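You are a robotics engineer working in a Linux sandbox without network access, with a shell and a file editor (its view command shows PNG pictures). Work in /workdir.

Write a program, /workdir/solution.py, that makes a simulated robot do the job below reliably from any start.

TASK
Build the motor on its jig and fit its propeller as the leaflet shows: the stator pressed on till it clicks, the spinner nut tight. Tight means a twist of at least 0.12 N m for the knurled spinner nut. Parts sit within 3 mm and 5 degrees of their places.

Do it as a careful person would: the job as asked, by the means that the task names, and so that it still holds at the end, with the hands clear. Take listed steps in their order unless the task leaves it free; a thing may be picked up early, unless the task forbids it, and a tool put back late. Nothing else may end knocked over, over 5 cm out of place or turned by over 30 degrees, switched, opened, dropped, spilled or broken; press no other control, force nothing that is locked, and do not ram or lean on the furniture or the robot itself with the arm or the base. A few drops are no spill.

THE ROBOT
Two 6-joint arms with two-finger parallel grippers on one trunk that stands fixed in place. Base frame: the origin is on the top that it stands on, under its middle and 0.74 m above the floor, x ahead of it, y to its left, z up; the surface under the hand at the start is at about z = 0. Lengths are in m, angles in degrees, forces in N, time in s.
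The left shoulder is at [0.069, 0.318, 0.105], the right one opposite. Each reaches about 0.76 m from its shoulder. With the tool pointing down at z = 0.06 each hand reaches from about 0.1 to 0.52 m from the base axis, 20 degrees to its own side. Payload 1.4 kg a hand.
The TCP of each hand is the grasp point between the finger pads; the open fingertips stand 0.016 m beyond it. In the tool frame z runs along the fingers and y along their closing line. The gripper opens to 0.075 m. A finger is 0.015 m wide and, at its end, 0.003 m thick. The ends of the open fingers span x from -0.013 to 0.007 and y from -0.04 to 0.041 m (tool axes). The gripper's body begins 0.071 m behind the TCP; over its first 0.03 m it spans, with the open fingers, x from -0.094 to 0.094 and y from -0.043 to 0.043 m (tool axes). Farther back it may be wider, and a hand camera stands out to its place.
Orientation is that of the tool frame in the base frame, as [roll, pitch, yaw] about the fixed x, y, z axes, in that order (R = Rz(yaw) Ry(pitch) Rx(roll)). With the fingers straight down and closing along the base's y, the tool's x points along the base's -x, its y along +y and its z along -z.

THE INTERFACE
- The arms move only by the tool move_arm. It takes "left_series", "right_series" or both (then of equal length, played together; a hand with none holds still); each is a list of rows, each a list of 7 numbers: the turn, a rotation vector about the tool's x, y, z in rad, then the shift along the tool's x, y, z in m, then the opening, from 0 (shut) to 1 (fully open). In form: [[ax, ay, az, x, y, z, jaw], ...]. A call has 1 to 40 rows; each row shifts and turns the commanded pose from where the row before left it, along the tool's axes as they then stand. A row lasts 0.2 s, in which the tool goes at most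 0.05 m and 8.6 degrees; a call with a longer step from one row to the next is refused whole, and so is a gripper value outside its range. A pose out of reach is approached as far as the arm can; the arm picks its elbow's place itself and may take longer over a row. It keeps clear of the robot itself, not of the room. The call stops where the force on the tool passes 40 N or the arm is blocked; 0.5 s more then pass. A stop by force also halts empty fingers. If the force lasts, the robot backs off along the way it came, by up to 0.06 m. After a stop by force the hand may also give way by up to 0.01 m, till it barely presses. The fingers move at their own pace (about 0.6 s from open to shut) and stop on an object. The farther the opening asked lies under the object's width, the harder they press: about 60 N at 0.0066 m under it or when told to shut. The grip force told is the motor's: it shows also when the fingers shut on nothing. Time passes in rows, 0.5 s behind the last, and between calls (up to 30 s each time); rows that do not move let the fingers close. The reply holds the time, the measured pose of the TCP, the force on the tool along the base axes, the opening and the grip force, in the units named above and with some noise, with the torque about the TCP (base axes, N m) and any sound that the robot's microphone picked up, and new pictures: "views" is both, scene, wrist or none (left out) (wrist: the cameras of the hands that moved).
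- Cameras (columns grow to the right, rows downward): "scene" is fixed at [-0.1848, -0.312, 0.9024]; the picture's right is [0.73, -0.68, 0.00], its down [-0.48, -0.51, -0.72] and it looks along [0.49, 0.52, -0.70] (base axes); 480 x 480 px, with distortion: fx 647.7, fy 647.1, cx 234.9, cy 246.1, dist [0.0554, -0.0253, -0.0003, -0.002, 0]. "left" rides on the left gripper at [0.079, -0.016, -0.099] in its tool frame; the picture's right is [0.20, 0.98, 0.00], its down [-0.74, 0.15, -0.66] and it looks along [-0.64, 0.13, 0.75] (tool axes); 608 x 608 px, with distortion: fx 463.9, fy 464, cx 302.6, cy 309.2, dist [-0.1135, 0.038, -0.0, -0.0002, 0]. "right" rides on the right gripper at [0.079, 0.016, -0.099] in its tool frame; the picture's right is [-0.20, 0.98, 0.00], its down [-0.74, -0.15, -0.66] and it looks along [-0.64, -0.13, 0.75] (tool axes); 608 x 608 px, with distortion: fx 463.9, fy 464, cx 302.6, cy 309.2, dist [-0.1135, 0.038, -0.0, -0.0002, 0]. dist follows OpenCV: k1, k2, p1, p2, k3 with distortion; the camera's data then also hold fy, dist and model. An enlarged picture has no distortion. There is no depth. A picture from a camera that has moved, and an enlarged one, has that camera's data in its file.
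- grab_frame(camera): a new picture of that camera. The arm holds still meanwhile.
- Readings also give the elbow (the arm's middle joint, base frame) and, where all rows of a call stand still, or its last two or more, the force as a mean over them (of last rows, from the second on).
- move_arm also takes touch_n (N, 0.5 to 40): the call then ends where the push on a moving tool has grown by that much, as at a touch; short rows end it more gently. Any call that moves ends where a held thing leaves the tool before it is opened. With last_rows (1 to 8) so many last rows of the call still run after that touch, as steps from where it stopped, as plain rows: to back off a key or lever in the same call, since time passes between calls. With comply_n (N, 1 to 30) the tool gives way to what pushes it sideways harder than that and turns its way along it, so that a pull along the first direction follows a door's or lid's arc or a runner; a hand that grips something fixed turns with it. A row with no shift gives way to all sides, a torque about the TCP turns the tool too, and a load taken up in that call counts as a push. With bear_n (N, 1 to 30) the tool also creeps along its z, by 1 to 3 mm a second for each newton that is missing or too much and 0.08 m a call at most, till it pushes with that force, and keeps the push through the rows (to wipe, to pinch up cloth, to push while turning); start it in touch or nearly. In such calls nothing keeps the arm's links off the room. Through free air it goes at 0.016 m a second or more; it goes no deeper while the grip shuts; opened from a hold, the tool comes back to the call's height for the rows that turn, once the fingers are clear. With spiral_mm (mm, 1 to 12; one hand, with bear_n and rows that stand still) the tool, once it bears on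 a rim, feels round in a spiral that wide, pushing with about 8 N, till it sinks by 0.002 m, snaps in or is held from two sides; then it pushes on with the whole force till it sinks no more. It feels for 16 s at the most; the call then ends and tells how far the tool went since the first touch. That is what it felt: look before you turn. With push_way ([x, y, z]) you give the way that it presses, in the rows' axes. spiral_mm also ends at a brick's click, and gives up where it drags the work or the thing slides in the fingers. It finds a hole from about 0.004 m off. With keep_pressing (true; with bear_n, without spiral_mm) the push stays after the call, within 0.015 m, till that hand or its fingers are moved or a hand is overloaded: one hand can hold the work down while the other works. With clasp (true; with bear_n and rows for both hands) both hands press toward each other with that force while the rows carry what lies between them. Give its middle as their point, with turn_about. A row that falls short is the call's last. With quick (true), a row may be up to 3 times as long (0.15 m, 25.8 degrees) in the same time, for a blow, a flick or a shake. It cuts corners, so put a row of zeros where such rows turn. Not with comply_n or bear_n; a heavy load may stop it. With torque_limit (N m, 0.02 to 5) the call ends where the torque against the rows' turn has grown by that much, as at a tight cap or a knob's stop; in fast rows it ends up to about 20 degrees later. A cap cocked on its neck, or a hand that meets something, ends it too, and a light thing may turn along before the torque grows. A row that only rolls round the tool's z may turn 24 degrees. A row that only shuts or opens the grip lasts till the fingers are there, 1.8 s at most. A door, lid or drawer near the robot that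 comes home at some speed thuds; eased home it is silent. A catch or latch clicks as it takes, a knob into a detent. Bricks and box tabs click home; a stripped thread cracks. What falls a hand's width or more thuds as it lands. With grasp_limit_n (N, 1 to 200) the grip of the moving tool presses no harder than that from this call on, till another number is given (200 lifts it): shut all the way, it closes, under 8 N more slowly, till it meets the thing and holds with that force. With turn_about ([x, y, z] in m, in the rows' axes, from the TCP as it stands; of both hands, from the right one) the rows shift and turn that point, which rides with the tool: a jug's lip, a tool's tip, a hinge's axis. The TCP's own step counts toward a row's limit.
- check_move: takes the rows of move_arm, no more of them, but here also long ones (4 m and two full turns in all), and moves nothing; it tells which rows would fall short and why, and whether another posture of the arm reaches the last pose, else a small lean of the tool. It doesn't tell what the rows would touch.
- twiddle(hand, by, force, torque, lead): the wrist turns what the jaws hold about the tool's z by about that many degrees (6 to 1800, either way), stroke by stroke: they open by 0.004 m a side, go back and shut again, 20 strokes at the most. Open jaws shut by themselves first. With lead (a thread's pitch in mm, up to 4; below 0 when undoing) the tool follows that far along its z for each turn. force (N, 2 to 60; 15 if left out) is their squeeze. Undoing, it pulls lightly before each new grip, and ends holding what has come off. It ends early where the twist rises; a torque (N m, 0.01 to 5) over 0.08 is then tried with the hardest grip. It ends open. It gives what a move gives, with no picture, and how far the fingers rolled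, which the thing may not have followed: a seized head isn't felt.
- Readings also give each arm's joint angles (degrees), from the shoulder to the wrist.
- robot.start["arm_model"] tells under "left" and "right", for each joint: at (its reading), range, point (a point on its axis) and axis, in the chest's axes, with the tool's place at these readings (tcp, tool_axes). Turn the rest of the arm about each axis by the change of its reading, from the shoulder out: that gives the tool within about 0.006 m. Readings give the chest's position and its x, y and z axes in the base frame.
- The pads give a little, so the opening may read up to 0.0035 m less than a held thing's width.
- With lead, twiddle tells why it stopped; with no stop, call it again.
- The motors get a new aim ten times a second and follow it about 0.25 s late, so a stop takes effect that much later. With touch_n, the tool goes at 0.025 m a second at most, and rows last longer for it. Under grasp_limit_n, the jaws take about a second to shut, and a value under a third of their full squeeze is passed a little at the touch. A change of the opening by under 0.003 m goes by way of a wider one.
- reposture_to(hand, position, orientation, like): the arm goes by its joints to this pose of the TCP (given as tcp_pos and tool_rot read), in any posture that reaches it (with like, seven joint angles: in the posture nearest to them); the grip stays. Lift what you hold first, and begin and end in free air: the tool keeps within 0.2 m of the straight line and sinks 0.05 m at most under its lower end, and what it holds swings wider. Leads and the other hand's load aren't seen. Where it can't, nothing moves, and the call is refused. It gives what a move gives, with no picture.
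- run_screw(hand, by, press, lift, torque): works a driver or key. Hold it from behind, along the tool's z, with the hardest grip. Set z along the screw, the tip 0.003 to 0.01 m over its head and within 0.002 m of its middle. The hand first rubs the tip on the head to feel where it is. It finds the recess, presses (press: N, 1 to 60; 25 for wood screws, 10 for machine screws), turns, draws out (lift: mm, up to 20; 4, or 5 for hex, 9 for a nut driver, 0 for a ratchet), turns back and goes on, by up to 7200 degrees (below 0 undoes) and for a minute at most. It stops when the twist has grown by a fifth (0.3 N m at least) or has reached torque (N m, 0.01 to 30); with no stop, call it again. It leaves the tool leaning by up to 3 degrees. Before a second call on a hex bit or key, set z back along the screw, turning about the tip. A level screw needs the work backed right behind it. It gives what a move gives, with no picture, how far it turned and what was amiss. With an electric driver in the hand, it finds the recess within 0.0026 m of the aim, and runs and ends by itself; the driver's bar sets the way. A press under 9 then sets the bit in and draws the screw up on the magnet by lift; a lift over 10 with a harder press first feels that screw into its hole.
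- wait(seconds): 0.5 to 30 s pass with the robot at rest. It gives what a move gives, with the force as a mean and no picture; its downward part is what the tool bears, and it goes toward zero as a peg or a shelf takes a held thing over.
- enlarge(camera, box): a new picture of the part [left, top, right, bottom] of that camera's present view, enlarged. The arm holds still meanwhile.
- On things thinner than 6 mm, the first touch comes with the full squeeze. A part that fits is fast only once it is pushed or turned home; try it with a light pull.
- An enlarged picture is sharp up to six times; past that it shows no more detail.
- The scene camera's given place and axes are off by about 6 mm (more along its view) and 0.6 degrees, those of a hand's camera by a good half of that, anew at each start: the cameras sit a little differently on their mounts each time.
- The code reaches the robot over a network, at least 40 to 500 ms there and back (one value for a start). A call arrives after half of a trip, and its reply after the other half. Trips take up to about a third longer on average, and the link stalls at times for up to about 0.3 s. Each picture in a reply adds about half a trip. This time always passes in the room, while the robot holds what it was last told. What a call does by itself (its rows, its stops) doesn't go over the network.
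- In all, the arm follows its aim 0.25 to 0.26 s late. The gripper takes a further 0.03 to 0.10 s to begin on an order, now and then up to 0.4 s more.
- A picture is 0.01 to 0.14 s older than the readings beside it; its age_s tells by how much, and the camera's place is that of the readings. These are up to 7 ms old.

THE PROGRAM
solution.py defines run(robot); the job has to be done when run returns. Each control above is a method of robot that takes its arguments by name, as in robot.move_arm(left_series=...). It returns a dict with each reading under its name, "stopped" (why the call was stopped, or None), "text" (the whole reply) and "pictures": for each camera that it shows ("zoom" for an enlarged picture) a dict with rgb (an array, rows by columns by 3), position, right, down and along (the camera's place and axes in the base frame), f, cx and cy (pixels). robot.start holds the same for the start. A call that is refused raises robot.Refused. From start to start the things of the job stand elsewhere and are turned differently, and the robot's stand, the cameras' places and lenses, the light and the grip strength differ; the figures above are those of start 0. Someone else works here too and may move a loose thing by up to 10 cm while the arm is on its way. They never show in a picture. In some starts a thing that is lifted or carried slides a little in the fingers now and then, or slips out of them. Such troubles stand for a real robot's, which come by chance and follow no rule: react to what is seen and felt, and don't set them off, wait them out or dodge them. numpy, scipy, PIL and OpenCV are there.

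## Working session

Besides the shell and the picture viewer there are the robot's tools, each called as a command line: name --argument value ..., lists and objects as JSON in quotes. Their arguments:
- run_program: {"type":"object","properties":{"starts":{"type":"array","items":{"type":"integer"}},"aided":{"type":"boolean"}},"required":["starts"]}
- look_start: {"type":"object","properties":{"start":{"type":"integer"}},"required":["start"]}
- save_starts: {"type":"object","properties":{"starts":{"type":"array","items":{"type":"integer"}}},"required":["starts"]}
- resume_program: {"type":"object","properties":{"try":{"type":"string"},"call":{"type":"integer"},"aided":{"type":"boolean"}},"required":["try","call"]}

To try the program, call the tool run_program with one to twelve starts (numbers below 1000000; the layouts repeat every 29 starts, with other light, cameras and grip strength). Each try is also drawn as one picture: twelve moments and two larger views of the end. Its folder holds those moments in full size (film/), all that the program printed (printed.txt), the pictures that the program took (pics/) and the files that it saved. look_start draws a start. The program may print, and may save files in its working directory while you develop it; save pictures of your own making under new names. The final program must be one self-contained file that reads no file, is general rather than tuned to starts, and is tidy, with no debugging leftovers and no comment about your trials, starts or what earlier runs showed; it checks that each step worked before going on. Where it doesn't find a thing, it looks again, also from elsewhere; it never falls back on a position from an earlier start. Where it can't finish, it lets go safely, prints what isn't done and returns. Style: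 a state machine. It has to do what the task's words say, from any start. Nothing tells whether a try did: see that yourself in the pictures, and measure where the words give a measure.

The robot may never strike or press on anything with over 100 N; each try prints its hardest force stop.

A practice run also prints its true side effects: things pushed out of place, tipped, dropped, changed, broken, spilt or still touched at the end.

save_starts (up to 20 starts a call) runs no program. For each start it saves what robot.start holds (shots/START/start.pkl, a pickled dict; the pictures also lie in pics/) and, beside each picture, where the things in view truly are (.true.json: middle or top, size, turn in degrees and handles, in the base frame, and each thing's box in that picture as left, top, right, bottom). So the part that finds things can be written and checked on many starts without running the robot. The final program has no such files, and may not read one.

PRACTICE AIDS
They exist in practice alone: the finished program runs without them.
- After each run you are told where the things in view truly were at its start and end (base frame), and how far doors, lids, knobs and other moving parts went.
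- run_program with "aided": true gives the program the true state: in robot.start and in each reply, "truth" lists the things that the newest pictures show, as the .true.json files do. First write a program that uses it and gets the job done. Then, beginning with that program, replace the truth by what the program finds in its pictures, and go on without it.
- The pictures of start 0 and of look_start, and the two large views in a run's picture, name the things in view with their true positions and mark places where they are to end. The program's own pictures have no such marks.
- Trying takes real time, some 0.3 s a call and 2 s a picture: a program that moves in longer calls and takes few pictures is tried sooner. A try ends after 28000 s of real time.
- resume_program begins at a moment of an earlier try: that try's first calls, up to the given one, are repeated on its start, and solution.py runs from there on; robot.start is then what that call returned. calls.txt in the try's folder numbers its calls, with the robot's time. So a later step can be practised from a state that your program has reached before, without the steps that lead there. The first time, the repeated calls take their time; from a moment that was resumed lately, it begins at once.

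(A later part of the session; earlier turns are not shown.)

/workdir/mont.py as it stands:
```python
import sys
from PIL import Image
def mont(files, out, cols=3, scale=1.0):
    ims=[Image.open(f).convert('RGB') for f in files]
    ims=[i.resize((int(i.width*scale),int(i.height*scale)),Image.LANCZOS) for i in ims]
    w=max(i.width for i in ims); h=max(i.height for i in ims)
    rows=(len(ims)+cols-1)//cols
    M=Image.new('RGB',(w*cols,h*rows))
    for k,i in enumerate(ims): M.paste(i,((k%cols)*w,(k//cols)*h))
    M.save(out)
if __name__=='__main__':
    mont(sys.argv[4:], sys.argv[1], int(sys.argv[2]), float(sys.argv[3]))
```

```bash
cd /workdir && sed -n '/== CHECK stator/,$p' runs/035_start24/out.txt | grep -v route | cut -c1-220 | head -60; grep "about" runs/035_start24/out.txt | head -20 | cut -c1-260
```

```text
 716.1 == CHECK stator
 718.8    #131 jig with the foot [328.7  43.1   0.5] tilt [-0.2 -0. ] yaw 87.9 sup 0.69 moved [0.5 0.8 0.5]
 718.8    #132 stator [328.8  42.9  45.8] tilt [-0.3  0.3] yaw 80.6 sup 0.84 moved [ 0.2 -0.2 -0.8]
 718.8    #133 stator [325.8  43.8  50.8] tilt [2.2 0.8] yaw 79.5 sup 0.51 moved [-2.8  0.7 -0.7]
 718.8    #134 stator [326.   43.8  56.2] tilt [-0.7 -1. ] yaw 80.3 sup 0.42 moved [-2.6  0.7 -0.3]
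 718.8    #135 stator [326.4  45.2  61.3] tilt [ 0.4 -0.9] yaw 87.6 sup 0.36 moved [-2.1  2.1 -0.2]
 718.8 == FIND rotor bell
 733.2    #136 about left [-105.  -10.    0.   88.   82.   90.  112.] leaflet True nut[ 389 -113]0.37 nut[ 208 -358]0.58 bell[ 221 -138]0.43 prop[ 384 -233]0.67 wash[372 217]0.81
 733.2 == FIND rotor bell
 743.8    #137 about left [  0. -10.   0.  76.  82.  90. 112.] leaflet True nut[ 389 -113]0.37 nut[ 208 -358]0.58 bell[ 221 -138]0.43 prop[ 384 -233]0.67 wash[372 217]0.81
 743.8 == FIND rotor bell
 743.8 == INSPECT rotor bell
 743.8    grasp by left direct True roll 50 lean 9 strip 
 755.4    #138 about left [68. 31.  0. 63. 73. 89.  1.] leaflet True nut[ 389 -113]0.37 nut[ 208 -358]0.58 prop[ 384 -233]0.67 wash[372 217]0.81
 755.4    #139 rotor bell [ 217.1 -138.9   -0.8] tilt [-2.2  1.4] yaw 43.6 sup 0.27 moved [-3.7 -1.2 -2.8]
 755.4    #140 rotor bell [ 216.8 -139.5   -2.2] tilt [-1.   1.2] yaw 42.5 sup 0.28 moved [-4.1 -1.9 -4.2]
 755.4 == FIND rotor bell
 764.6    #141 about left [ 75. -10.   0.  88.  82.  90.   0.] leaflet True nut[ 389 -113]0.37 prop[ 384 -233]0.67 wash[372 217]0.81 nut[ 208 -365]0.66
 764.6 == FIND rotor bell
 773.1    #142 about left [  60.  -10.    0.   88.   82.   90. -112.] leaflet True nut[ 389 -113]0.37 prop[ 384 -233]0.67 wash[372 217]0.81 nut[ 208 -365]0.66
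 773.1 == FIND rotor bell
 778.5    #143 about left [  75.  -10.    0.   88.   82.   90. -112.] leaflet True nut[ 389 -113]0.37 prop[ 384 -233]0.67 wash[372 217]0.81 nut[ 208 -365]0.66
 778.5 == FIND rotor bell
 796.6    #144 about right [   0.  -10.    0.   88.   82.   90. -112.] leaflet True nut[ 389 -113]0.37 prop[ 384 -233]0.67 wash[372 217]0.81 nut[ 208 -365]0.66
 796.6 == FIND rotor bell
 803.1    #145 about right [ 75. -10.   0.  88.  82.  90.   0.] leaflet True nut[ 389 -113]0.37 prop[ 384 -233]0.67 wash[372 217]0.81 nut[ 208 -365]0.66
 803.1 == FIND rotor bell
 811.3    #146 about right [ 30. -10.   0. 103.  82.  90. 112.] leaflet True nut[ 389 -113]0.37 prop[ 384 -233]0.67 wash[372 217]0.81 nut[ 208 -365]0.66
 811.3 == FIND rotor bell
 818.0    #147 about right [ 60. -10.   0.  87.  82.  90. 112.] leaflet True nut[ 389 -113]0.37 prop[ 384 -233]0.67 wash[372 217]0.81 nut[ 208 -365]0.66 bell[ 215 -132]0.35
 818.0 == FIND rotor bell
 818.0 == INSPECT rotor bell
 818.0    grasp by left direct True roll 20 lean 9 strip 
 831.1    #148 about left [69. 29.  0. 63. 74. 89.  1.] leaflet True nut[ 389 -113]0.37 prop[ 384 -233]0.67 wash[372 217]0.81 nut[ 208 -365]0.66
 831.1    #149 rotor bell [ 220.1 -139.7    2.2] tilt [-4.6  3.2] yaw 43.0 sup 0.26 moved [ 5.3 -7.3 -7.9]
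 831.1    #150 rotor bell [ 219.9 -141.3   -0.9] tilt [-3.6  3.1] yaw 42.8 sup 0.3 moved [  5.2  -9.  -11. ]
 831.1 == FIND rotor bell
 842.0    #151 about left [ 75. -10.   0.  88.  82.  90.  -0.] leaflet True nut[ 389 -113]0.37 prop[ 384 -233]0.67 wash[372 217]0.81 nut[ 208 -365]0.66
 842.0 == FIND rotor bell
 849.0    #152 about left [  60.  -10.    0.   88.   82.   90. -112.] leaflet True nut[ 389 -113]0.37 prop[ 384 -233]0.67 wash[372 217]0.81 nut[ 208 -365]0.66
 849.0 == FIND rotor bell
 853.5    #153 about left [  75.  -10.    0.   88.   82.   90. -112.] leaflet True nut[ 389 -113]0.37 prop[ 384 -233]0.67 wash[372 217]0.81 nut[ 208 -365]0.66
 853.5 == FIND rotor bell
 859.0    #154 about left [  45.  -10.    0.   88.   82.   90. -112.] leaflet True nut[ 389 -113]0.37 prop[ 384 -233]0.67 wash[372 217]0.81 nut[ 208 -365]0.66
 859.0 == FIND rotor bell
 871.5    #155 about right [ -0. -10.   0. 103.  82.  90.  -0.] leaflet True nut[ 389 -113]0.37 prop[ 384 -233]0.67 wash[372 217]0.81 nut[ 208 -365]0.66
 871.5 == FIND rotor bell
 881.5    #156 about right [  90.  -10.    0.   76.   82.   90. -112.] leaflet True nut[ 389 -113]0.37 prop[ 384 -233]0.67 wash[372 217]0.81 nut[ 208 -365]0.66
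 881.5 == FIND rotor bell
 899.2    #157 about left [  90.  -10.    0.   76.   82.   90. -112.] leaflet True nut[ 389 -113]0.37 prop[ 384 -233]0.67 wash[372 217]0.81 nut[ 208 -365]0.66
 899.2 == FIND rotor bell
 918.5    #158 about right [-105.  -10.    0.  103.   82.   90.  112.] leaflet True nut[ 389 -113]0.37 prop[ 384 -233]0.67 wash[372 217]0.81 nut[ 208 -365]0.66
 918.5 == FIND rotor bell
 934.9    #159 about left [ 75. -10.   0.  88.  82.  90.   0.] leaflet True nut[ 389 -113]0.37 prop[ 384 -233]0.67 wash[372 217]0.81 nut[ 208 -365]0.66 bell[ 222 -142]0.38
 934.9 == FIND rotor bell
 934.9 == INSPECT rotor bell
 934.9    grasp by left direct True roll 0 lean 9 strip 
 940.3    #160 about left [68. 32.  0. 62. 72. 89.  1.] leaflet True nut[ 389 -113]0.37 prop[ 384 -233]0.67 wash[372 217]0.81 nut[ 208 -365]0.66
 940.3    #161 rotor bell [ 220.8 -137.    -1.1] tilt [-5.4 -0.6] yaw 41.5 sup 0.28 moved [-1.7  5.1  1.8]
 940.3    #162 rotor bell [ 220.9 -137.2   -0.7] tilt [-5.7  0.2] yaw 44.1 sup 0.29 moved [-1.6  4.8  2.2]
  22.3    #1 about left [ 45. -10.   0.  76.  82.  90. 112.] leaflet True jig[322  57]0.80
  26.9    #2 about left [ 15. -10.   0.  88.  82.  90. 112.] leaflet True jig[322  57]0.80
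  38.2    #3 about right [ 52.   6.   0.  83.  72.  89. -82.] leaflet True jig[323  69]0.75
  46.8    #5 about right [54. 12.  0. 70. 79. 88. 83.] leaflet True jig[324  42]0.80
  57.8    #7 about left [48. -2.  0. 86. 81. 91. 83.] leaflet True jig[325  57]0.80
  66.0    #9 about left [ 42.   8.   0.  82.  82.  90. -79.] leaflet True jig[328  45]0.80
  72.1    #11 about left [42. 32.  0. 68. 81. 89.  1.] leaflet True jig[327  45]0.84
  80.3    #13 about left [  75.  -10.    0.   88.   82.   90. -112.] leaflet True bear[379 363]0.62 bear[376 258]0.65 spac[381 327]0.39 wash[378 220]0.49 stat[216  32]0.73 nut[ 389 -113]0.37 nut[ 203 -359]0.58
  94.3    #14 about right [ 15. -10.   0.  88.  82.  90.   0.] leaflet True bear[379 363]0.62 bear[376 258]0.65 spac[381 327]0.39 wash[378 220]0.49 stat[216  32]0.73 nut[ 389 -113]0.37 nut[ 203 -359]0.58 prop[ 384 -233]0.56
 105.2    #15 about right [  90.  -10.    0.   76.   82.   89. -112.] leaflet True bear[379 363]0.62 bear[376 258]0.65 spac[381 327]0.39 wash[378 220]0.49 stat[216  32]0.73 nut[ 389 -113]0.37 nut[ 203 -359]0.58 prop[ 384 -233]0.56
 146.6    #16 about left [-15. -10.   0.  88.  82.  90.   0.] leaflet True bear[376 258]0.65 spac[381 327]0.39 wash[378 220]0.49 stat[216  32]0.73 nut[ 389 -113]0.37 nut[ 203 -359]0.58 prop[ 384 -233]0.56 bear[377 360]0.62
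 154.5    #17 about left [-30. -10.   0. 103.  82.  90. 112.] leaflet True bear[376 258]0.65 spac[381 327]0.39 wash[378 220]0.49 stat[216  32]0.73 nut[ 389 -113]0.37 nut[ 203 -359]0.58 prop[ 384 -233]0.56 bear[377 360]0.62 foot[245 395]0.74
 168.0    #18 about right [-15. -10.   0.  88.  82.  90. 112.] leaflet True bear[376 258]0.65 spac[381 327]0.39 wash[378 220]0.49 stat[216  32]0.73 nut[ 389 -113]0.37 prop[ 384 -233]0.56 bear[377 360]0.62 foot[245 395]0.74 nut[ 208 -358]0.58
 173.7    #19 about right [-45. -10.   0.  88.  82.  90. 112.] leaflet True bear[376 258]0.65 spac[381 327]0.39 wash[378 220]0.49 stat[216  32]0.73 nut[ 389 -113]0.37 prop[ 384 -233]0.56 bear[377 360]0.62 foot[245 395]0.74 nut[ 208 -358]0.58
 181.1    #20 about right [-90. -10.   0. 103.  82.  90. 112.] leaflet True bear[376 258]0.65 spac[381 327]0.39 wash[378 220]0.49 stat[216  32]0.73 nut[ 389 -113]0.37 prop[ 384 -233]0.56 bear[377 360]0.62 foot[245 395]0.74 nut[ 208 -358]0.58
 198.7    #21 about left [-60. -10.   0.  88.  82.  90. 112.] leaflet True bear[376 258]0.65 spac[381 327]0.39 wash[378 220]0.49 stat[216  32]0.73 nut[ 389 -113]0.37 prop[ 384 -233]0.56 bear[377 360]0.62 nut[ 208 -358]0.58 foot[241 395]0.77
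 204.5    #22 about left [-105.  -10.    0.  103.   82.   90.  112.] leaflet True bear[376 258]0.65 spac[381 327]0.39 wash[378 220]0.49 stat[216  32]0.73 nut[ 389 -113]0.37 prop[ 384 -233]0.56 bear[377 360]0.62 nut[ 208 -358]0.58 foot[241 395]0.77
 222.1    #23 about right [  75.  -10.    0.   88.   82.   90. -112.] leaflet True bear[376 258]0.65 spac[381 327]0.39 wash[378 220]0.49 stat[216  32]0.73 nut[ 389 -113]0.37 prop[ 384 -233]0.56 bear[377 360]0.62 nut[ 208 -358]0.58 foot[241 395]0.77
 234.9    #24 about right [ 15. -10.   0.  88.  82.  90. 112.] leaflet True bear[376 258]0.65 spac[381 327]0.39 wash[378 220]0.49 stat[216  32]0.73 nut[ 389 -113]0.37 bear[377 360]0.62 nut[ 208 -358]0.58 foot[241 395]0.77 bell[ 221 -138]0.43 prop[ 384 -233]0.6
 246.1    #25 about left [-30.  -8.   0. 114.  77.  89.   1.] leaflet True bear[376 258]0.65 spac[381 327]0.39 wash[378 220]0.49 stat[216  32]0.73 nut[ 389 -113]0.37 bear[377 360]0.62 nut[ 208 -358]0.58 bell[ 221 -138]0.43 prop[ 384 -233]0.67 foot[246 394]0.83
```

```bash
cd /workdir && sed -n '/== CHECK stator/,$p' runs/035_start25/out.txt | grep -v "route\| about " | cut -c1-190 | awk '/GRASP rotor/&&!a{a=1} a' | head -150
```

```text
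 755.2 == GRASP rotor bell
 760.1    #145 rotor bell [235.  209.2   0.6] tilt [  4.  -13.3] yaw 31.6 sup 0.8 moved [-0.6 -0.1  0.2]
 763.5    #146 rotor bell [235.2 209.    0.5] tilt [  3.9 -13.3] yaw 31.5 sup 0.81 moved [ 0.2 -0.1 -0.2]
 766.6    #147 rotor bell [235.2 208.6   0.5] tilt [  3.9 -13.3] yaw 31.4 sup 0.83 moved [ 0.  -0.4  0.1]
 769.8    closed [-1.1  1.3 30.7] w 53.8 49.7
 771.3    #148 rotor bell [231.4 210.4  10.4] tilt [  4.2 -14.6] yaw 24.0 sup 0.26 moved [-1.7  3.5 -0.1]
 771.3    #149 rotor bell [230.9 213.5   7.9] tilt [  4.3 -12.5] yaw 36.7 sup 0.29 moved [-2.2  6.7 -2.7]
 771.3    #150 rotor bell [238.8 214.1  25.1] tilt [-35.5 -29.1] yaw 60.1 sup 0.23 moved [-7.3  2.2  7.1]
 771.3    #151 rotor bell [238.7 214.2  13.9] tilt [-23.9 -24.1] yaw 33.4 sup 0.25 moved [-4.5  3.5 -0.8]
 771.3    #152 rotor bell [238.9 215.7  12. ] tilt [-15.3 -21.9] yaw 32.4 sup 0.28 moved [-1.   6.3 -0.5]
 771.3    #153 rotor bell [234.1 213.8  11.5] tilt [ -4.6 -17.2] yaw 30.6 sup 0.31 moved [-2.3  5.7  0.4]
 771.3    #154 rotor bell [225.7 208.6  16.3] tilt [14.8 -8.3] yaw 31.7 sup 0.28 moved [-4.1  3.1  5.5]
 771.3    #155 rotor bell [221.3 207.3  12.4] tilt [24.7 -4.9] yaw 58.0 sup 0.27 moved [-4.9  3.2  0.7]
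 771.3    #156 rotor bell [230.2 207.5   8.7] tilt [35.6 -3. ] yaw 47.4 sup 0.2 moved [ 7.5  4.8 -4.9]
 771.3    #157 rotor bell [223.4 204.4  16.2] tilt [45.   1.7] yaw -3.6 sup 0.22 moved [ 4.   3.  -0.2]
 771.3 !! TROUBLE GRASP the rotor bell is not to be seen between the fingers 
 771.3 == RECOVER rotor bell
 780.7 == RELAY rotor bell
 790.7    #158 rotor bell [163.3  22.2  73.3] tilt [-0.8  0.1] yaw -67.5 sup 0.24 moved [ 3.3  1.8 -1.3]
 790.7    #159 rotor bell [164.4  22.9  73.1] tilt [2.  1.6] yaw -54.2 sup 0.32 moved [ 4.4  2.5 -1.4]
 790.7    #160 rotor bell [169.8  11.8  81. ] tilt [-16.2  37.3] yaw -41.8 sup 0.24 moved [ 3.4  4.  -0.6]
 790.7    #161 rotor bell [170.6  11.7  83.8] tilt [-14.5  30.9] yaw -55.2 sup 0.19 moved [6.1 1.1 5.4]
 790.7    #162 rotor bell [166.9  15.7  77.7] tilt [-5.6 20.5] yaw -54.2 sup 0.27 moved [4.1 1.9 1.4]
 790.7    #163 rotor bell [165.8  19.3  73.9] tilt [-1.   9.6] yaw -58.0 sup 0.31 moved [ 4.5  2.2 -1.1]
 790.7    #164 rotor bell [163.2  28.2  78.8] tilt [  5.  -10.4] yaw -62.0 sup 0.25 moved [4.4 4.3 4.1]
 790.7    #165 rotor bell [162.5  31.   73.9] tilt [  5.4 -21.5] yaw -88.3 sup 0.21 moved [ 4.8  3.5 -1.8]
 790.7    #166 rotor bell [162.8  35.6  83. ] tilt [  7.2 -32. ] yaw -64.5 sup 0.2 moved [5.8 4.4 5.4]
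 790.7    #167 rotor bell [161.7  38.2  87. ] tilt [  9.5 -41.4] yaw -50.8 sup 0.19 moved [5.3 3.5 6.5]
 808.1 == INSPECT rotor bell
 808.1    grasp by left direct True roll 0 lean 0 strip 
 812.1    #169 rotor bell [146.9  18.9   0.9] tilt [4.3 5.3] yaw 0.3 sup 0.34 moved [-0.5 -0.1  1.5]
 812.1    #170 rotor bell [146.9  18.7   1. ] tilt [4.3 5.4] yaw 0.3 sup 0.35 moved [-0.5 -0.2  1.6]
 812.1 == FIND rotor bell
 820.0 == FIND rotor bell
 820.0 == INSPECT rotor bell
 820.0    grasp by left direct True roll -39 lean 0 strip 
 825.9    #173 rotor bell [142.5  19.4   5. ] tilt [14.4  4.7] yaw -1.4 sup 0.8 moved [-5.3 -0.3  0.6]
 825.9    grasp by left direct False roll 1 lean 0 strip 
 825.9 == GRASP rotor bell
 829.8    #174 rotor bell [142.1  20.2   4.9] tilt [14.5  4.8] yaw -1.4 sup 0.8 moved [-0.4  0.8 -0.2]
 832.9    #175 rotor bell [143.1  20.6   4.9] tilt [14.4  4.7] yaw -1.1 sup 0.8 moved [1.  0.3 0. ]
 841.3    #176 rotor bell [141.8  19.8   5.1] tilt [14.4  4.8] yaw -1.3 sup 0.78 moved [-1.2 -0.8  0.2]
 844.4 !! TROUBLE GRASP the fingers did not close on the rotor bell 
 844.4 == RECOVER rotor bell
 848.0 == FIND rotor bell
 848.0 == INSPECT rotor bell
 848.0    grasp by right direct False roll 29 lean 0 strip 
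 861.1    #178 rotor bell [147.1  24.1  -2.2] tilt [13.5  4.1] yaw -0.1 sup 0.82 moved [ 4.6  4.7 -7.2]
 861.1    grasp by right direct False roll 9 lean 0 strip 
 861.1 == GRASP rotor bell
 866.3    #179 rotor bell [148.6  24.3  -2. ] tilt [13.7  3.9] yaw -0.6 sup 0.8 moved [1.5 0.3 0.2]
 869.2    #180 rotor bell [147.7  25.   -1.8] tilt [13.8  4. ] yaw -0.4 sup 0.76 moved [-1.   0.7  0.2]
 871.9    #181 rotor bell [148.1  25.   -1.8] tilt [13.8  3.9] yaw -0.4 sup 0.74 moved [0.5 0.  0. ]
 874.9    closed [ 3.2  0.8 31.9] w 53.5 54.2
 876.5    #182 rotor bell [146.   20.    5.5] tilt [13.7  5.3] yaw 13.2 sup 0.23 moved [-2.3 -1.3  0.2]
 876.5    #183 rotor bell [142.2  22.3   3.6] tilt [12.4  5. ] yaw 5.7 sup 0.29 moved [-6.1  1.  -1.7]
 876.5    #184 rotor bell [142.7  31.   13.8] tilt [ 10.7 -37.7] yaw -12.8 sup 0.23 moved [-7.2 -6.7  4.1]
 876.5    #185 rotor bell [145.8  37.1   8. ] tilt [ 10.5 -28.5] yaw -6.0 sup 0.22 moved [-3.7  3.5  0.9]
 876.5    #186 rotor bell [142.1  31.8   6. ] tilt [ 15.  -17.6] yaw -1.5 sup 0.2 moved [-7.   2.5  0.4]
 876.5    #187 rotor bell [145.8  28.3  -0.2] tilt [ 9.8 -3.9] yaw 8.5 sup 0.23 moved [-2.9  3.2 -5.2]
 876.5    #188 rotor bell [143.   16.3  11.6] tilt [12.  15.7] yaw -2.8 sup 0.27 moved [-4.9 -1.3  5.3]
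 876.5    #189 rotor bell [142.1  12.8   8.5] tilt [15.2 26.9] yaw -7.2 sup 0.25 moved [-5.4 -1.1  0.3]
 876.5    #190 rotor bell [142.1   9.   16. ] tilt [17.  36.5] yaw -10.1 sup 0.26 moved [-5.1 -1.3  4.9]
 876.5    #191 rotor bell [141.8   8.   11.2] tilt [18.9 44.6] yaw 4.1 sup 0.33 moved [-5.1  0.6 -3.8]
 876.5 !! TROUBLE GRASP the rotor bell is not to be seen between the fingers 
 876.5 == RECOVER rotor bell
 883.9 == RELAY rotor bell
 890.4    #192 rotor bell [136.2 -79.5  74.7] tilt [0.9 0.9] yaw -12.8 sup 0.2 moved [-3.   0.6 -0.3]
 890.4    #193 rotor bell [133.7 -77.8  71.3] tilt [-0.4  1.2] yaw -7.7 sup 0.31 moved [-5.5  2.3 -3.7]
 890.4    #194 rotor bell [133.6 -72.1  85.1] tilt [-10.2 -39.4] yaw -4.8 sup 0.19 moved [-9.8 -7.4  3.9]
 890.4    #195 rotor bell [140.2 -62.3  75.4] tilt [ -6.9 -32.1] yaw -18.1 sup 0.22 moved [-2.6  6.3 -2.8]
 890.4    #196 rotor bell [139.  -67.8  75.7] tilt [ -7.8 -21.3] yaw -10.4 sup 0.21 moved [-2.8  4.7 -0.4]
 890.4    #197 rotor bell [138.  -71.8  71.3] tilt [-4.3 -9.6] yaw -12.8 sup 0.23 moved [-2.6  4.6 -3.9]
 890.4    #198 rotor bell [138.2 -77.4  69.8] tilt [ 1.5 11.3] yaw -10.9 sup 0.28 moved [ 0.4  6.2 -5.7]
 890.4    #199 rotor bell [130.9 -86.4  76.4] tilt [ 8.  20.7] yaw -6.8 sup 0.24 moved [-5.2  0.8 -0.6]
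 890.4    #200 rotor bell [130.8 -88.9  76.5] tilt [14.7 30.9] yaw -22.4 sup 0.26 moved [-3.4  1.7 -2.9]
 890.4    #201 rotor bell [127.4 -91.4  80.1] tilt [21.5 38. ] yaw -26.9 sup 0.27 moved [-4.9  2.1 -2.7]
 907.2 == INSPECT rotor bell
 907.2    grasp by left direct True roll 0 lean 0 strip 
 918.2    #203 rotor bell [134.4 -79.4  13.9] tilt [0.7 0. ] yaw -13.7 sup 0.23 moved [-6.4  4.3 13.9]
 918.2    #204 rotor bell [129.8 -83.   12.6] tilt [-0.9  1.1] yaw -14.2 sup 0.28 moved [-10.9   0.7  12.6]
 918.2 == FIND rotor bell
 924.8 == FIND rotor bell
 931.3 == FIND rotor bell
 943.0 == FIND rotor bell
 943.0 == INSPECT rotor bell
 943.0    grasp by left direct True roll 0 lean 0 strip 
 952.0    #209 rotor bell [134.1 -87.7   6.5] tilt [-7.7  6.3] yaw 46.2 sup 0.42 moved [-1.  -1.  -0.7]
 952.0    #210 rotor bell [134.1 -87.6   6.7] tilt [-7.6  6.2] yaw 46.0 sup 0.49 moved [-1.  -0.9 -0.6]
 952.0    grasp by left direct True roll 0 lean 0 strip 
 952.0 == GRASP rotor bell
 957.4    #211 rotor bell [134.2 -87.    8.1] tilt [-11.    7.4] yaw 47.1 sup 0.78 moved [0.1 0.6 1.4]
 960.3    #212 rotor bell [135.5 -87.6   8.1] tilt [-11.2   7.6] yaw 47.3 sup 0.82 moved [ 1.3 -0.6 -0. ]
 964.6    #213 rotor bell [134.6 -87.7   8.5] tilt [-11.2   7.7] yaw 47.2 sup 0.8 moved [-0.8 -0.1  0.4]
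 967.7    closed [-3.9  0.4 30.6] w 53.7 54.8
 969.2    #214 rotor bell [136.9 -86.7  21.2] tilt [-11.3   7.2] yaw 42.7 sup 0.3 moved [2.9 0.3 0.5]
 969.2    #215 rotor bell [136.  -87.6  20.6] tilt [-6.7  8.9] yaw 46.8 sup 0.8 moved [ 2.  -0.5 -0.1]
 969.2 == FIT rotor bell
 978.1    #216 rotor bell [324.  248.7  76.6] tilt [-0.2  0.2] yaw 155.7 sup 0.86 moved [ 0.1  0.  -0.1]
 978.1    #217 jig with the foot [321.9 249.   -0.2] tilt [ 0.5 -0.1] yaw -0.4 sup 0.79 moved [-2.1  0.8  0. ]
 978.1 REL rotor bell [ 1.4 -0.2 76.8] [-0.7  0.2] yaw -23.9 hold [-4.9  1.8 30.8] [10.8 -4.8] lag [-0.3  0.5 -0.1] F [2.2, 0.4, -0.6]
 984.4    #218 rotor bell [323.7 248.7  70.1] tilt [ 0.2 -0.1] yaw 155.4 sup 0.84 moved [-0. -0.  0.]
 984.4    #219 jig with the foot [321.8 248.8  -0.2] tilt [ 0.6 -0.2] yaw -0.5 sup 0.79 moved [-0.1 -0.1  0. ]
 984.4 REL rotor bell [ 1.2  0.1 70.3] [-0.4  0.1] yaw -24.1 hold [-4.9  1.8 30.8] [10.8 -4.8] lag [ 1.  -1.4  4.8] F [-0.2, 0.3, 0.0]
 990.4    #220 rotor bell [322.9 248.6  50.7] tilt [0.3 0.2] yaw 155.4 sup 0.82 moved [-0. -0. -0.]
 990.4    #221 jig with the foot [321.8 248.5  -0.4] tilt [ 0.6 -0.1] yaw -0.5 sup 0.8 moved [ 0.  -0.4 -0.3]
 990.4 REL rotor bell [ 0.6  0.2 51.1] [-0.3  0.3] yaw -24.1 hold [-4.8  1.8 30.9] [10.6 -4.7] lag [ 1.2 -1.4  4.7] F [-0.5, 0.9, 0.1]
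 993.8    #222 rotor bell [321.8 248.9  36.6] tilt [0.3 0.1] yaw 155.3 sup 0.8 moved [-0. -0.  0.]
 993.8    #223 jig with the foot [321.6 248.9  -0.2] tilt [ 0.5 -0.2] yaw -0.5 sup 0.81 moved [-0.1  0.4  0.2]
 993.8 REL rotor bell [-0.2  0.2 36.8] [-0.3  0.3] yaw -24.2 hold [-4.8  1.8 30.8] [10.6 -4.7] lag [ 0.1 -1.1  4. ] F [0.5, 1.1, 0.1]
 998.4 == CHECK rotor bell
1001.4    #224 jig with the foot [324.4 248.3  -0. ] tilt [-0.1 -0. ] yaw -0.6 sup 0.58 moved [ 2.7 -0.6  0.2]
1001.4    #225 rotor bell [324.  248.6  36.6] tilt [-0.1 -0.1] yaw -24.5 sup 0.85 moved [-0.3  0.4 -0.4]
1001.4    #226 rotor bell [323.8 248.7  38.3] tilt [-1.  -0.2] yaw -25.8 sup 0.48 moved [-0.5  0.4 -3.6]
1001.4    #227 rotor bell [323.7 248.5  46.4] tilt [1.4 0. ] yaw 0.1 sup 0.29 moved [-0.6  0.3 -0.6]
1001.4    #228 rotor bell [323.5 248.7  50.7] tilt [-1.2 -0.3] yaw 0.3 sup 0.24 moved [-0.8  0.4 -1.3]
1001.4    #229 rotor bell [321.3 249.4  57.9] tilt [-0.   0.4] yaw -7.1 sup 0.15 moved [-2.9  1.2  0.9]
1001.4    #230 rotor bell [321.5 249.4  62.2] tilt [1.  0.4] yaw 0.5 sup 0.12 moved [-2.7  1.2  0.3]
1001.4 == FIND propeller
1001.4 == INSPECT propeller
1001.4    grasp by left direct True roll -44 lean 6 strip 
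1007.2    #232 propeller [381.8 -25.3  16.3] tilt [-0.4  1.9] yaw -0.5 sup 0.88 moved [ 0.7 -1.  -1.4]
1007.2    blades [381.  -24.4  17.9] [-2.7  2.2] -0.5
1007.2    grasp by left direct True roll -45 lean 6 strip 
1007.2 == GRASP propeller
1015.7    #233 propeller [376.9 -26.2  16.6] tilt [0.4 1.6] yaw -0.5 sup 0.9 moved [-4.9 -0.8  0.3]
1018.2    #234 propeller [376.4 -26.5  17.6] tilt [0.2 1.7] yaw -0.5 sup 0.89 moved [-0.5 -0.3  1.1]
1027.8    #235 propeller [377.1 -26.7  18. ] tilt [0.2 1.9] yaw -0.5 sup 0.89 moved [ 0.7 -0.2  0.4]
1030.5    closed [ 1.2  0.1 19.7] w 20.8 54.9
1032.2    #236 propeller [374.1 -22.9  30.1] tilt [0.3 1.8] yaw -0.6 sup 0.9 moved [-0.1  0.6  0. ]
1032.2 == FIT propeller
1039.5    #237 propeller [323.5 248.4 106.5] tilt [ 0.  -0.1] yaw 79.4 sup 0.83 moved [ 0.  0. -0.]
1039.5    #238 jig with the foot [324.9 249.8  -0.2] tilt [-0. -0.] yaw -0.3 sup 0.81 moved [ 0.5  1.5 -0.2]
1039.5    #239 rotor bell [324.6 250.   36.5] tilt [-0.1 -0.1] yaw -24.3 sup 0.84 moved [ 0.  -0.1  0. ]
1039.5 REL propeller [ -1.   -1.6 107. ] [ 0.1 -0.1] yaw -10.4 hold [ 1.8 -0.1 19.6] [-4.3  0.3] lag [-0.7  0.1  1. ] F [-1.5, -0.9, -0.8]
1046.4    #240 propeller [324.  251.9  93.5] tilt [-0.3 -0.1] yaw 79.0 sup 0.82 moved [ 0.4  0.  -0.4]
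1046.4    #241 jig with the foot [324.3 247.8  -0.1] tilt [-0.   0.1] yaw -0.5 sup 0.79 moved [-0.7 -1.9  0.1]
1046.4    #242 rotor bell [323.8 248.2  36.6] tilt [0.1 0. ] yaw -24.5 sup 0.84 moved [-0.1  0.   0.1]
1046.4 REL propeller [ 0.1  3.7 93.9] [-0.3 -0.2] yaw -10.5 hold [ 1.4  0.  20. ] [-4.   0.2] lag [-0.7  2.6 -0.7] F [1.7, 1.2, 0.5]
1051.8    #243 propeller [324.2 247.4  85.9] tilt [-0.7 -0.3] yaw 78.9 sup 0.79 moved [ 0.1  0.  -0.2]
1051.8    #244 jig with the foot [324.2 247.8  -0.1] tilt [-0.1  0.1] yaw -0.5 sup 0.79 moved [-0.  -0.   0.1]
1051.8    #245 rotor bell [323.9 248.2  36.6] tilt [-0.  -0.3] yaw -24.5 sup 0.84 moved [ 0.2  0.1 -0. ]
1051.8 REL propeller [ 0.4 -0.5 86.3] [-0.6 -0.4] yaw -10.6 hold [ 1.3  0.1 20.2] [-3.9 -0. ] lag [-0.6  1.1  1.2] F [0.7, 1.1, 1.9]
1056.0    #246 propeller [326.3 247.6  68.9] tilt [ 0.4 -0.5] yaw 78.9 sup 0.96 moved [ 1.7 -0.  -2.1]
1056.0    #247 jig with the foot [324.2 248.2  -0.3] tilt [-0.1  0.1] yaw -0.5 sup 0.78 moved [-0.   0.4 -0.3]
1056.0    #248 rotor bell [323.7 248.5  36.4] tilt [ 0.6 -0.5] yaw -24.7 sup 0.7 moved [-0.1 -0.1  0. ]
1056.0 REL propeller [ 1.9 -0.3 69.4] [ 0.5 -0.6] yaw -10.7 hold [-0.2  0.4 22.4] [-5.3  0. ] lag [-0.3  1.3  3. ] F [1.7, 0.5, 3.1]
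1060.7 == CHECK propeller
1062.8    #249 jig with the foot [324.1 249.5  -0.5] tilt [0.1 0. ] yaw -0.3 sup 0.74 moved [-0.1  1.3 -0.1]
1062.8    #250 rotor bell [324.  249.6  36.1] tilt [ 0.1 -0.2] yaw -24.6 sup 0.52 moved [ 0.2 -0.1 -0.2]
```

```bash
cd /workdir && python3 mont.py v/m.png 4 0.75 runs/035_start24/s138.jpg runs/035_start24/s139.jpg runs/035_start24/s149.jpg runs/035_start24/s161.jpg runs/035_start25/s145.jpg runs/035_start25/s147.jpg runs/035_start25/s148.jpg runs/035_start25/s158.jpg runs/035_start25/s170.jpg runs/035_start25/s173.jpg runs/035_start25/s182.jpg runs/035_start25/s215.jpg; grep -h "#.* rotor bell" -A0 runs/035_start22/out.txt | head -8 | cut -c1-150; for d in runs/03[345]_*; do echo -n "$d "; grep -A8 "== INSPECT rotor" $d/out.txt | grep "#.* rotor bell" | head -1 | cut -c20-110; done
```

```text
 707.2    #135 rotor bell [256.9  19.   -0.9] tilt [1.3 0.6] yaw 18.8 sup 0.34 moved [-0.2  0.1 -0.8]
 707.2    #136 rotor bell [256.9  19.1  -0.3] tilt [0.9 0.9] yaw 18.8 sup 0.36 moved [-0.2  0.2 -0.2]
--
 749.2    #141 rotor bell [251.5  27.3   2.6] tilt [12.6 -9.2] yaw 19.8 sup 0.75 moved [-2.6  5.5 -0. ]
--
 756.7    #142 rotor bell [251.4  26.7   3.8] tilt [12.9 -9.4] yaw 20.0 sup 0.81 moved [-0.  -0.6  1.2]
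 760.2    #143 rotor bell [250.2  25.8   4.1] tilt [12.8 -9.5] yaw 19.8 sup 0.79 moved [-1.3 -0.9  0.3]
 763.8    #144 rotor bell [250.3  25.4   4.3] tilt [12.8 -9.5] yaw 19.8 sup 0.76 moved [ 0.1 -0.3  0.2]
runs/033_start47 r bell [177.3  65.9   2.3] tilt [0.4 0.6] yaw 34.6 sup 0.88 moved [0.2 0.1 0.2]
runs/033_start48 r bell [410.4 272.7  -0.6] tilt [-0.2 -0.1] yaw 37.1 sup 0.88 moved [-0.2  0.   0.2]
runs/033_start63 r bell [306.7 181.6  -1.4] tilt [-0.2 -0. ] yaw 9.3 sup 0.88 moved [ 2.8 -1.5 -0.1]
runs/033_start71 r bell [391.1 174.6  -0.8] tilt [ 0.1 -0.2] yaw 16.1 sup 0.85 moved [-0.1  0.3  0.2]
runs/033_start74 r bell [ 450.9 -250.4   -2.7] tilt [0.2 0.7] yaw 14.8 sup 0.84 moved [-0.1 -0.1  0.1]
runs/033_start87 r bell [297.3 449.5   0. ] tilt [ 0.6 -0.6] yaw 4.2 sup 0.81 moved [-0.3  0.4  0.2]
runs/034_start59 r bell [ 148.4 -103.9   -0.3] tilt [ 0.  -0.1] yaw 14.8 sup 0.82 moved [-0.1  0.1  0.3]
runs/034_start60 r bell [ 512.5 -265.4   -1.9] tilt [-0.3  0.8] yaw 58.8 sup 0.81 moved [0.  0.  0.1]
runs/034_start61 r bell [403.4 162.   -0.3] tilt [-0.3  0.2] yaw 48.5 sup 0.87 moved [-0.1  0.1  0.3]
runs/034_start62 r bell [470.6 -71.5  -0.2] tilt [-0.6  0.2] yaw 20.6 sup 0.82 moved [-0.2 -0.1  0.1]
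runs/034_start64 r bell [ 252.  -238.5   -1.1] tilt [0.  0.7] yaw 27.2 sup 0.83 moved [0.  0.  0.1]
runs/034_start65 r bell [ 533.4 -199.    -4. ] tilt [0.2 1.1] yaw 39.1 sup 0.84 moved [-0.7 -0.1 -0.3]
runs/034_start67 r bell [355.9 -17.5   1.9] tilt [-0.2  0.6] yaw 8.5 sup 0.87 moved [-0.2  0.2  0.3]
runs/034_start68 r bell [ 168.5 -140.8    1.2] tilt [ 0.2 -0. ] yaw -3.0 sup 0.85 moved [0.  0.1 0.1]
runs/035_start20 r bell [435.6 212.4   0.5] tilt [-0.2 -0. ] yaw 34.5 sup 0.86 moved [-0.1  0.1  0.4]
runs/035_start21 runs/035_start22 r bell [256.9  19.   -0.9] tilt [1.3 0.6] yaw 18.8 sup 0.34 moved [-0.2  0.1 -0.8]
runs/035_start23 runs/035_start24 r bell [ 217.1 -138.9   -0.8] tilt [-2.2  1.4] yaw 43.6 sup 0.27 moved [-3.7 -1.2 -2.8]
runs/035_start25 r bell [240.3 201.2 -10.5] tilt [-0.7 -2.6] yaw 32.8 sup 0.28 moved [ 2.8  0.4 -9.4]
runs/035_start26 r bell [437.9  61.8   0. ] tilt [-0.2  0.1] yaw -0.1 sup 0.81 moved [-0.4  0.4  0.6]
runs/035_start27 runs/035_start28 runs/035_start69 r bell [ 229.4 -267.1   -2.7] tilt [0.8 1.4] yaw -2.1 sup 0.83 moved [ 0.1 -0.2  0.3]
runs/035_start70 r bell [443.2  -5.8   1.3] tilt [-0.3  0.6] yaw 32.3 sup 0.81 moved [-0.3  0.1  0.5]
runs/035_start73 
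```

View /workdir/v/m.png

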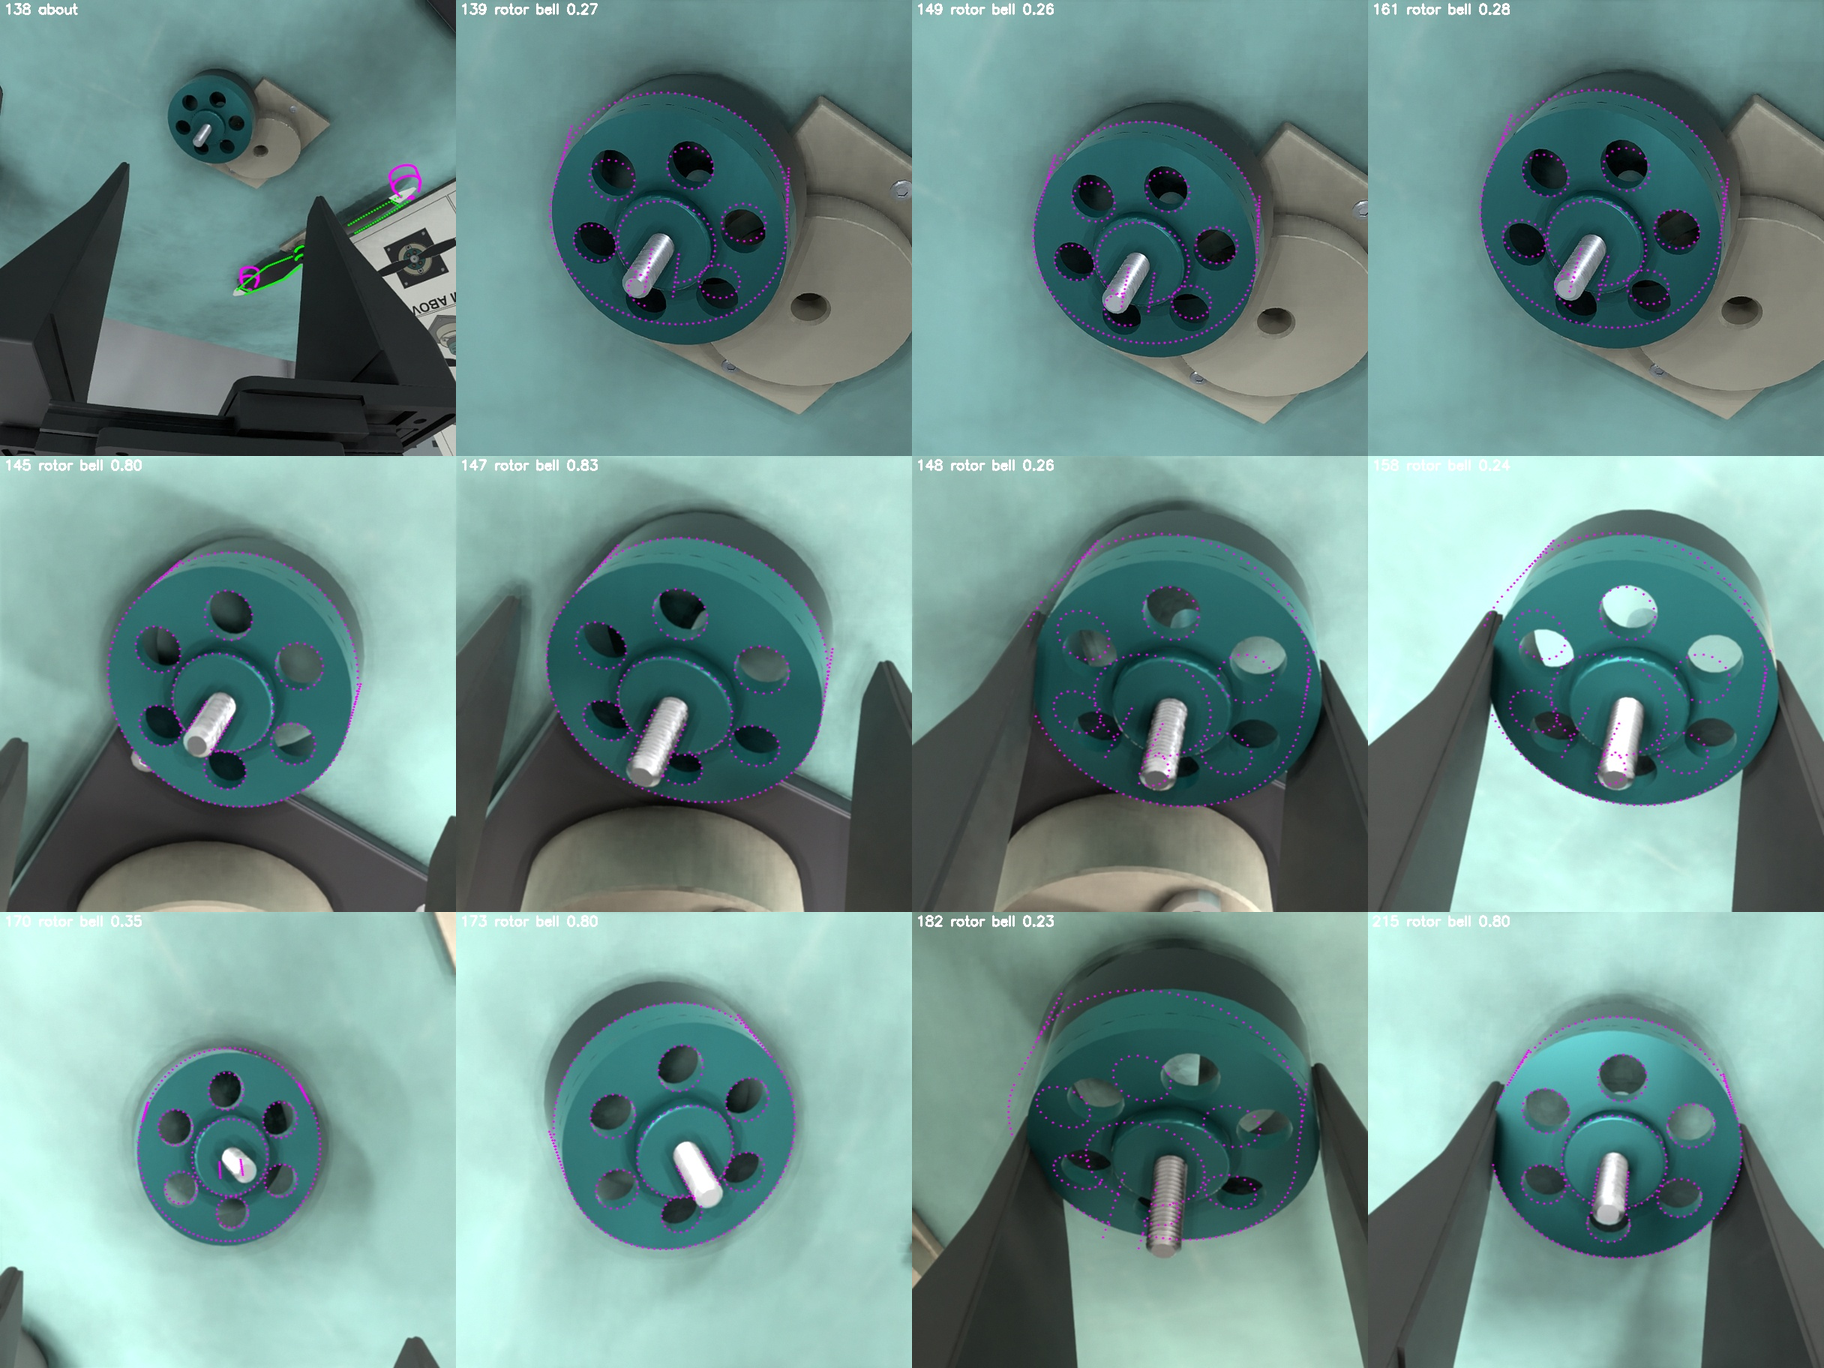

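```bash
cd /workdir && sed -n '/== CHECK propeller/,$p' runs/035_start25/out.txt | grep -v " about " | cut -c1-200 | sed -n '10,90p'
```

```text
1062.8    #255 propeller [322.5 250.5  89.8] tilt [ 0.3 -0.1] yaw 79.1 sup 0.26 moved [-1.6  1.1 -1.2]
1062.8 == FIND red washer
1062.8 == INSPECT red washer
1062.8    grasp by left direct True roll 68 lean 0 strip 1.5324136389028467
1062.8    viewpoint cost right 4.5
1062.8    route left 0 stops to [353.9 405.  119.7] crowd 0.0 slack 4.0
1068.8    #257 red washer [367.8 401.4  28.5] tilt [36.  -0.7] yaw 0.7 sup 0.3 moved [ 0.3 -8.4 20.4]
1068.8    #258 red washer [379.  404.7   7.5] tilt [41.2 -2.1] yaw 2.4 sup 0.9 moved [11.5 -5.1 -0.5]
1068.8    grasp by left direct False roll -112 lean 0 strip 1.4956477058864006
1068.8 == GRASP red washer
1068.8    route left 2 stops to [380.  404.7  44.5] crowd 0.0 slack 8.7
1078.8    #259 red washer [377.7 403.5   8. ] tilt [41.4 -1.1] yaw 1.0 sup 0.94 moved [-1.3 -1.2  0.4]
1081.2    #260 red washer [377.6 403.8   8.4] tilt [41.4 -1.1] yaw 1.0 sup 0.94 moved [-0.1  0.3  0.4]
1088.5    #261 red washer [377.4 404.    7.7] tilt [41.5 -1. ] yaw 0.8 sup 0.93 moved [-0.2  0.1 -0.7]
1095.7    closed [-0.6  5.8 12.8] w 23.6 54.9
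1097.2    #262 red washer [372.  404.4  10.6] tilt [25.3 17.5] yaw -5.5 sup 0.11 moved [1.6 0.1 1.7]
1097.2    #263 red washer [378.9 397.    4.2] tilt [11.7 26.6] yaw -3.9 sup 0.27 moved [ 8.5 -7.3 -4.7]
1097.2    #264 red washer [375.9 403.4  11.3] tilt [23.  13.3] yaw -3.1 sup 0.24 moved [ 5.4 -0.5  1.7]
1097.2    #265 red washer [374.5 401.2   9.8] tilt [43.2 21.6] yaw -30.7 sup 0.25 moved [ 4.1 -2.7  0.4]
1097.2    #266 red washer [375.4 400.7   7.1] tilt [41.9 14.6] yaw -21.1 sup 0.23 moved [ 4.9 -3.3 -2.1]
1097.2    #267 red washer [373.8 404.8  14.3] tilt [40.7  7.6] yaw -11.0 sup 0.2 moved [3.4 0.7 5.3]
1097.2    #268 red washer [374.6 405.7  13.4] tilt [40.6 -7.8] yaw 10.6 sup 0.21 moved [4.2 1.3 4.6]
1097.2    #269 red washer [375.3 404.1   8.5] tilt [ 27.4 -13.5] yaw 3.2 sup 0.2 moved [ 4.9 -0.5 -0.2]
1097.2    #270 red washer [375.4 404.3   8.5] tilt [ 25.7 -14. ] yaw 3.5 sup 0.2 moved [ 5.  -0.6 -0.3]
1097.2    #271 red washer [371.4 413.4  14. ] tilt [ -3.7 -31.9] yaw -0.1 sup 0.19 moved [1.  8.3 5.2]
1097.2 !! TROUBLE GRASP the red washer is not to be seen between the fingers 
1097.2 == RECOVER red washer
1107.0    reply left  F [ -6.3   0.  -15.9] T [0.31, -0.7, 0.16] roll -102.2
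1107.0 == RELAY red washer
1107.0    route left 2 stops to [305.3 472.7  96.8] crowd 0.0 slack 3.3
1109.0    reply left stops so far: 1, the hardest at 46 N | stopped in row 3 (left hand): the force on the tool passed its limit at 46 N (the readings are from after the stop); the commanded pose is n
1109.0 !! TROUBLE RELAY the left arm was stopped: stopped in row 3 (left hand): the force on the tool passed its limit at 46 N (the readings are from after the stop); the commanded pose is now the mea
1109.0 == RECOVER red washer
1110.4    reply left stops so far: 1, the hardest at 46 N F [-2.2  1.  -9. ] T [0.04, -0.58, 0.08] roll -101.9
1112.0    reply left stops so far: 1, the hardest at 46 N F [ 0.8  0.4 -0.8] T [-0.03, 0.0, 0.01] roll -101.7
1113.4    reply left stops so far: 1, the hardest at 46 N F [-0.5  0.2 -1.2] T [-0.03, -0.02, 0.04] roll -102.1
1113.4 == FIND red washer
1113.4    route left 2 stops to [298.3 480.6 253.8] crowd 0.0 slack 3.2
1116.6    reply left stops so far: 1, the hardest at 46 N F [ 0.8 -1.2 -1.7] T [0.03, -0.02, -0.01] roll -111.5
1117.5    reply left stops so far: 1, the hardest at 46 N F [1.7 0.2 1.9] T [-0.03, 0.0, 0.03] roll -111.9
1118.5    reply left stops so far: 1, the hardest at 46 N F [ 2.2 -0.5  1.9] T [-0.03, 0.06, 0.03] roll -112.0
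1118.5 == FIND red washer
1118.5    route left 0 stops to [298.4 403.4 173.8] crowd 0.0 slack 3.1
1121.0    reply left stops so far: 1, the hardest at 46 N F [0.6 1.  0.7] T [-0.01, 0.04, 0.03] roll -112.6
1121.9    reply left stops so far: 1, the hardest at 46 N F [-1.7  0.1 -1.1] T [-0.01, -0.02, -0.04] roll -112.1
1121.9 == FIND red washer
1121.9    route left 0 stops to [243.4 536.1 253.8] crowd 0.0 slack 3.2
1124.9    reply left stops so far: 1, the hardest at 46 N F [-1.  -2.7 -4.3] T [0.07, -0.07, 0.05] roll -111.7
1125.8    reply left stops so far: 1, the hardest at 46 N F [0.4 1.3 2.1] T [-0.04, 0.05, 0.0] roll -111.7
1125.8 == FIND red washer
1125.8    route left 0 stops to [336.9 412.8 253.8] crowd 0.0 slack 2.9
1128.8    reply left stops so far: 1, the hardest at 46 N F [-2.5  1.  -3.3] T [-0.04, -0.07, 0.03] roll -112.1
1129.8    reply left stops so far: 1, the hardest at 46 N F [1.1 1.6 2.2] T [-0.07, 0.02, -0.04] roll -112.2
1129.8 == FIND red washer
1129.8    route left 0 stops to [257.2 136.1 172. ] crowd 0.0 slack 3.1
1136.8    reply left stops so far: 1, the hardest at 46 N F [0.  1.  1.8] T [-0.01, 0.01, -0.05] roll 111.6
1137.7    reply left stops so far: 1, the hardest at 46 N F [-1.   1.  -0.3] T [0.0, -0.03, -0.05] roll 112.2
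1137.7 == FIND red washer
1137.7    route left 0 stops to [244.7 531.6 251.3] crowd 0.0 slack 3.2
1142.5    reply left stops so far: 1, the hardest at 46 N F [-0.8 -2.2 -3.3] T [0.08, -0.01, 0.01] roll 112.7
1143.5    reply left stops so far: 1, the hardest at 46 N F [1.5 0.  1.1] T [0.04, 0.03, 0.02] roll 112.5
1143.5 == FIND red washer
1143.5    route left 0 stops to [352.9 255.8 251.3] crowd 0.0 slack 2.8
1147.4    reply left stops so far: 1, the hardest at 46 N F [-1.   0.9 -2.9] T [-0.03, -0.08, -0.04] roll 110.8
1148.3    reply left stops so far: 1, the hardest at 46 N F [-0.6  1.7 -0.4] T [-0.02, 0.0, -0.1] roll 112.2
1148.3 == FIND red washer
1148.3    route left 0 stops to [284.8 429.  290.8] crowd 0.0 slack 2.9
1152.4    reply left stops so far: 1, the hardest at 46 N F [ 1.5 -0.3  1.6] T [-0.02, 0.02, 0.06] roll 1.0
1153.4    reply left stops so far: 1, the hardest at 46 N F [-0.8 -2.  -3.1] T [0.01, -0.04, 0.05] roll -0.5
1153.4    route right 0 stops to [181.6 -14.8 308.8] crowd 0.0 slack 2.7
1159.4    reply right stops so far: 1, the hardest at 46 N F [ 0.1 -0.3 -1.2] T [0.02, 0.01, -0.06] roll -111.9
1160.4    reply right stops so far: 1, the hardest at 46 N F [ 0.1 -1.1 -3.4] T [0.06, -0.06, 0.0] roll -112.1
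1160.4 == FIND red washer
1160.4    route right 0 stops to [ 308.5 -347.7  280.2] crowd 0.0 slack 2.9
1167.3    reply right stops so far: 1, the hardest at 46 N F [ 2.  -0.9  1.3] T [0.01, -0.03, 0.07] roll -0.6
1168.2    reply right stops so far: 1, the hardest at 46 N F [ 1.5 -1.   1.8] T [0.04, 0.03, 0.03] roll 0.0
1168.2    route left 0 stops to [228.2 467.9 232.8] crowd 0.0 slack 3.0
1169.6    reply left stops so far: 1, the hardest at 46 N F [2.4 0.8 2.8] T [0.03, -0.01, 0.09] roll -0.3
1170.6    reply left stops so far: 1, the hardest at 46 N F [0.7 0.4 0. ] T [0.04, -0.04, 0.0] roll -0.1
1170.6 == FIND red washer
1170.6 == INSPECT red washer
```

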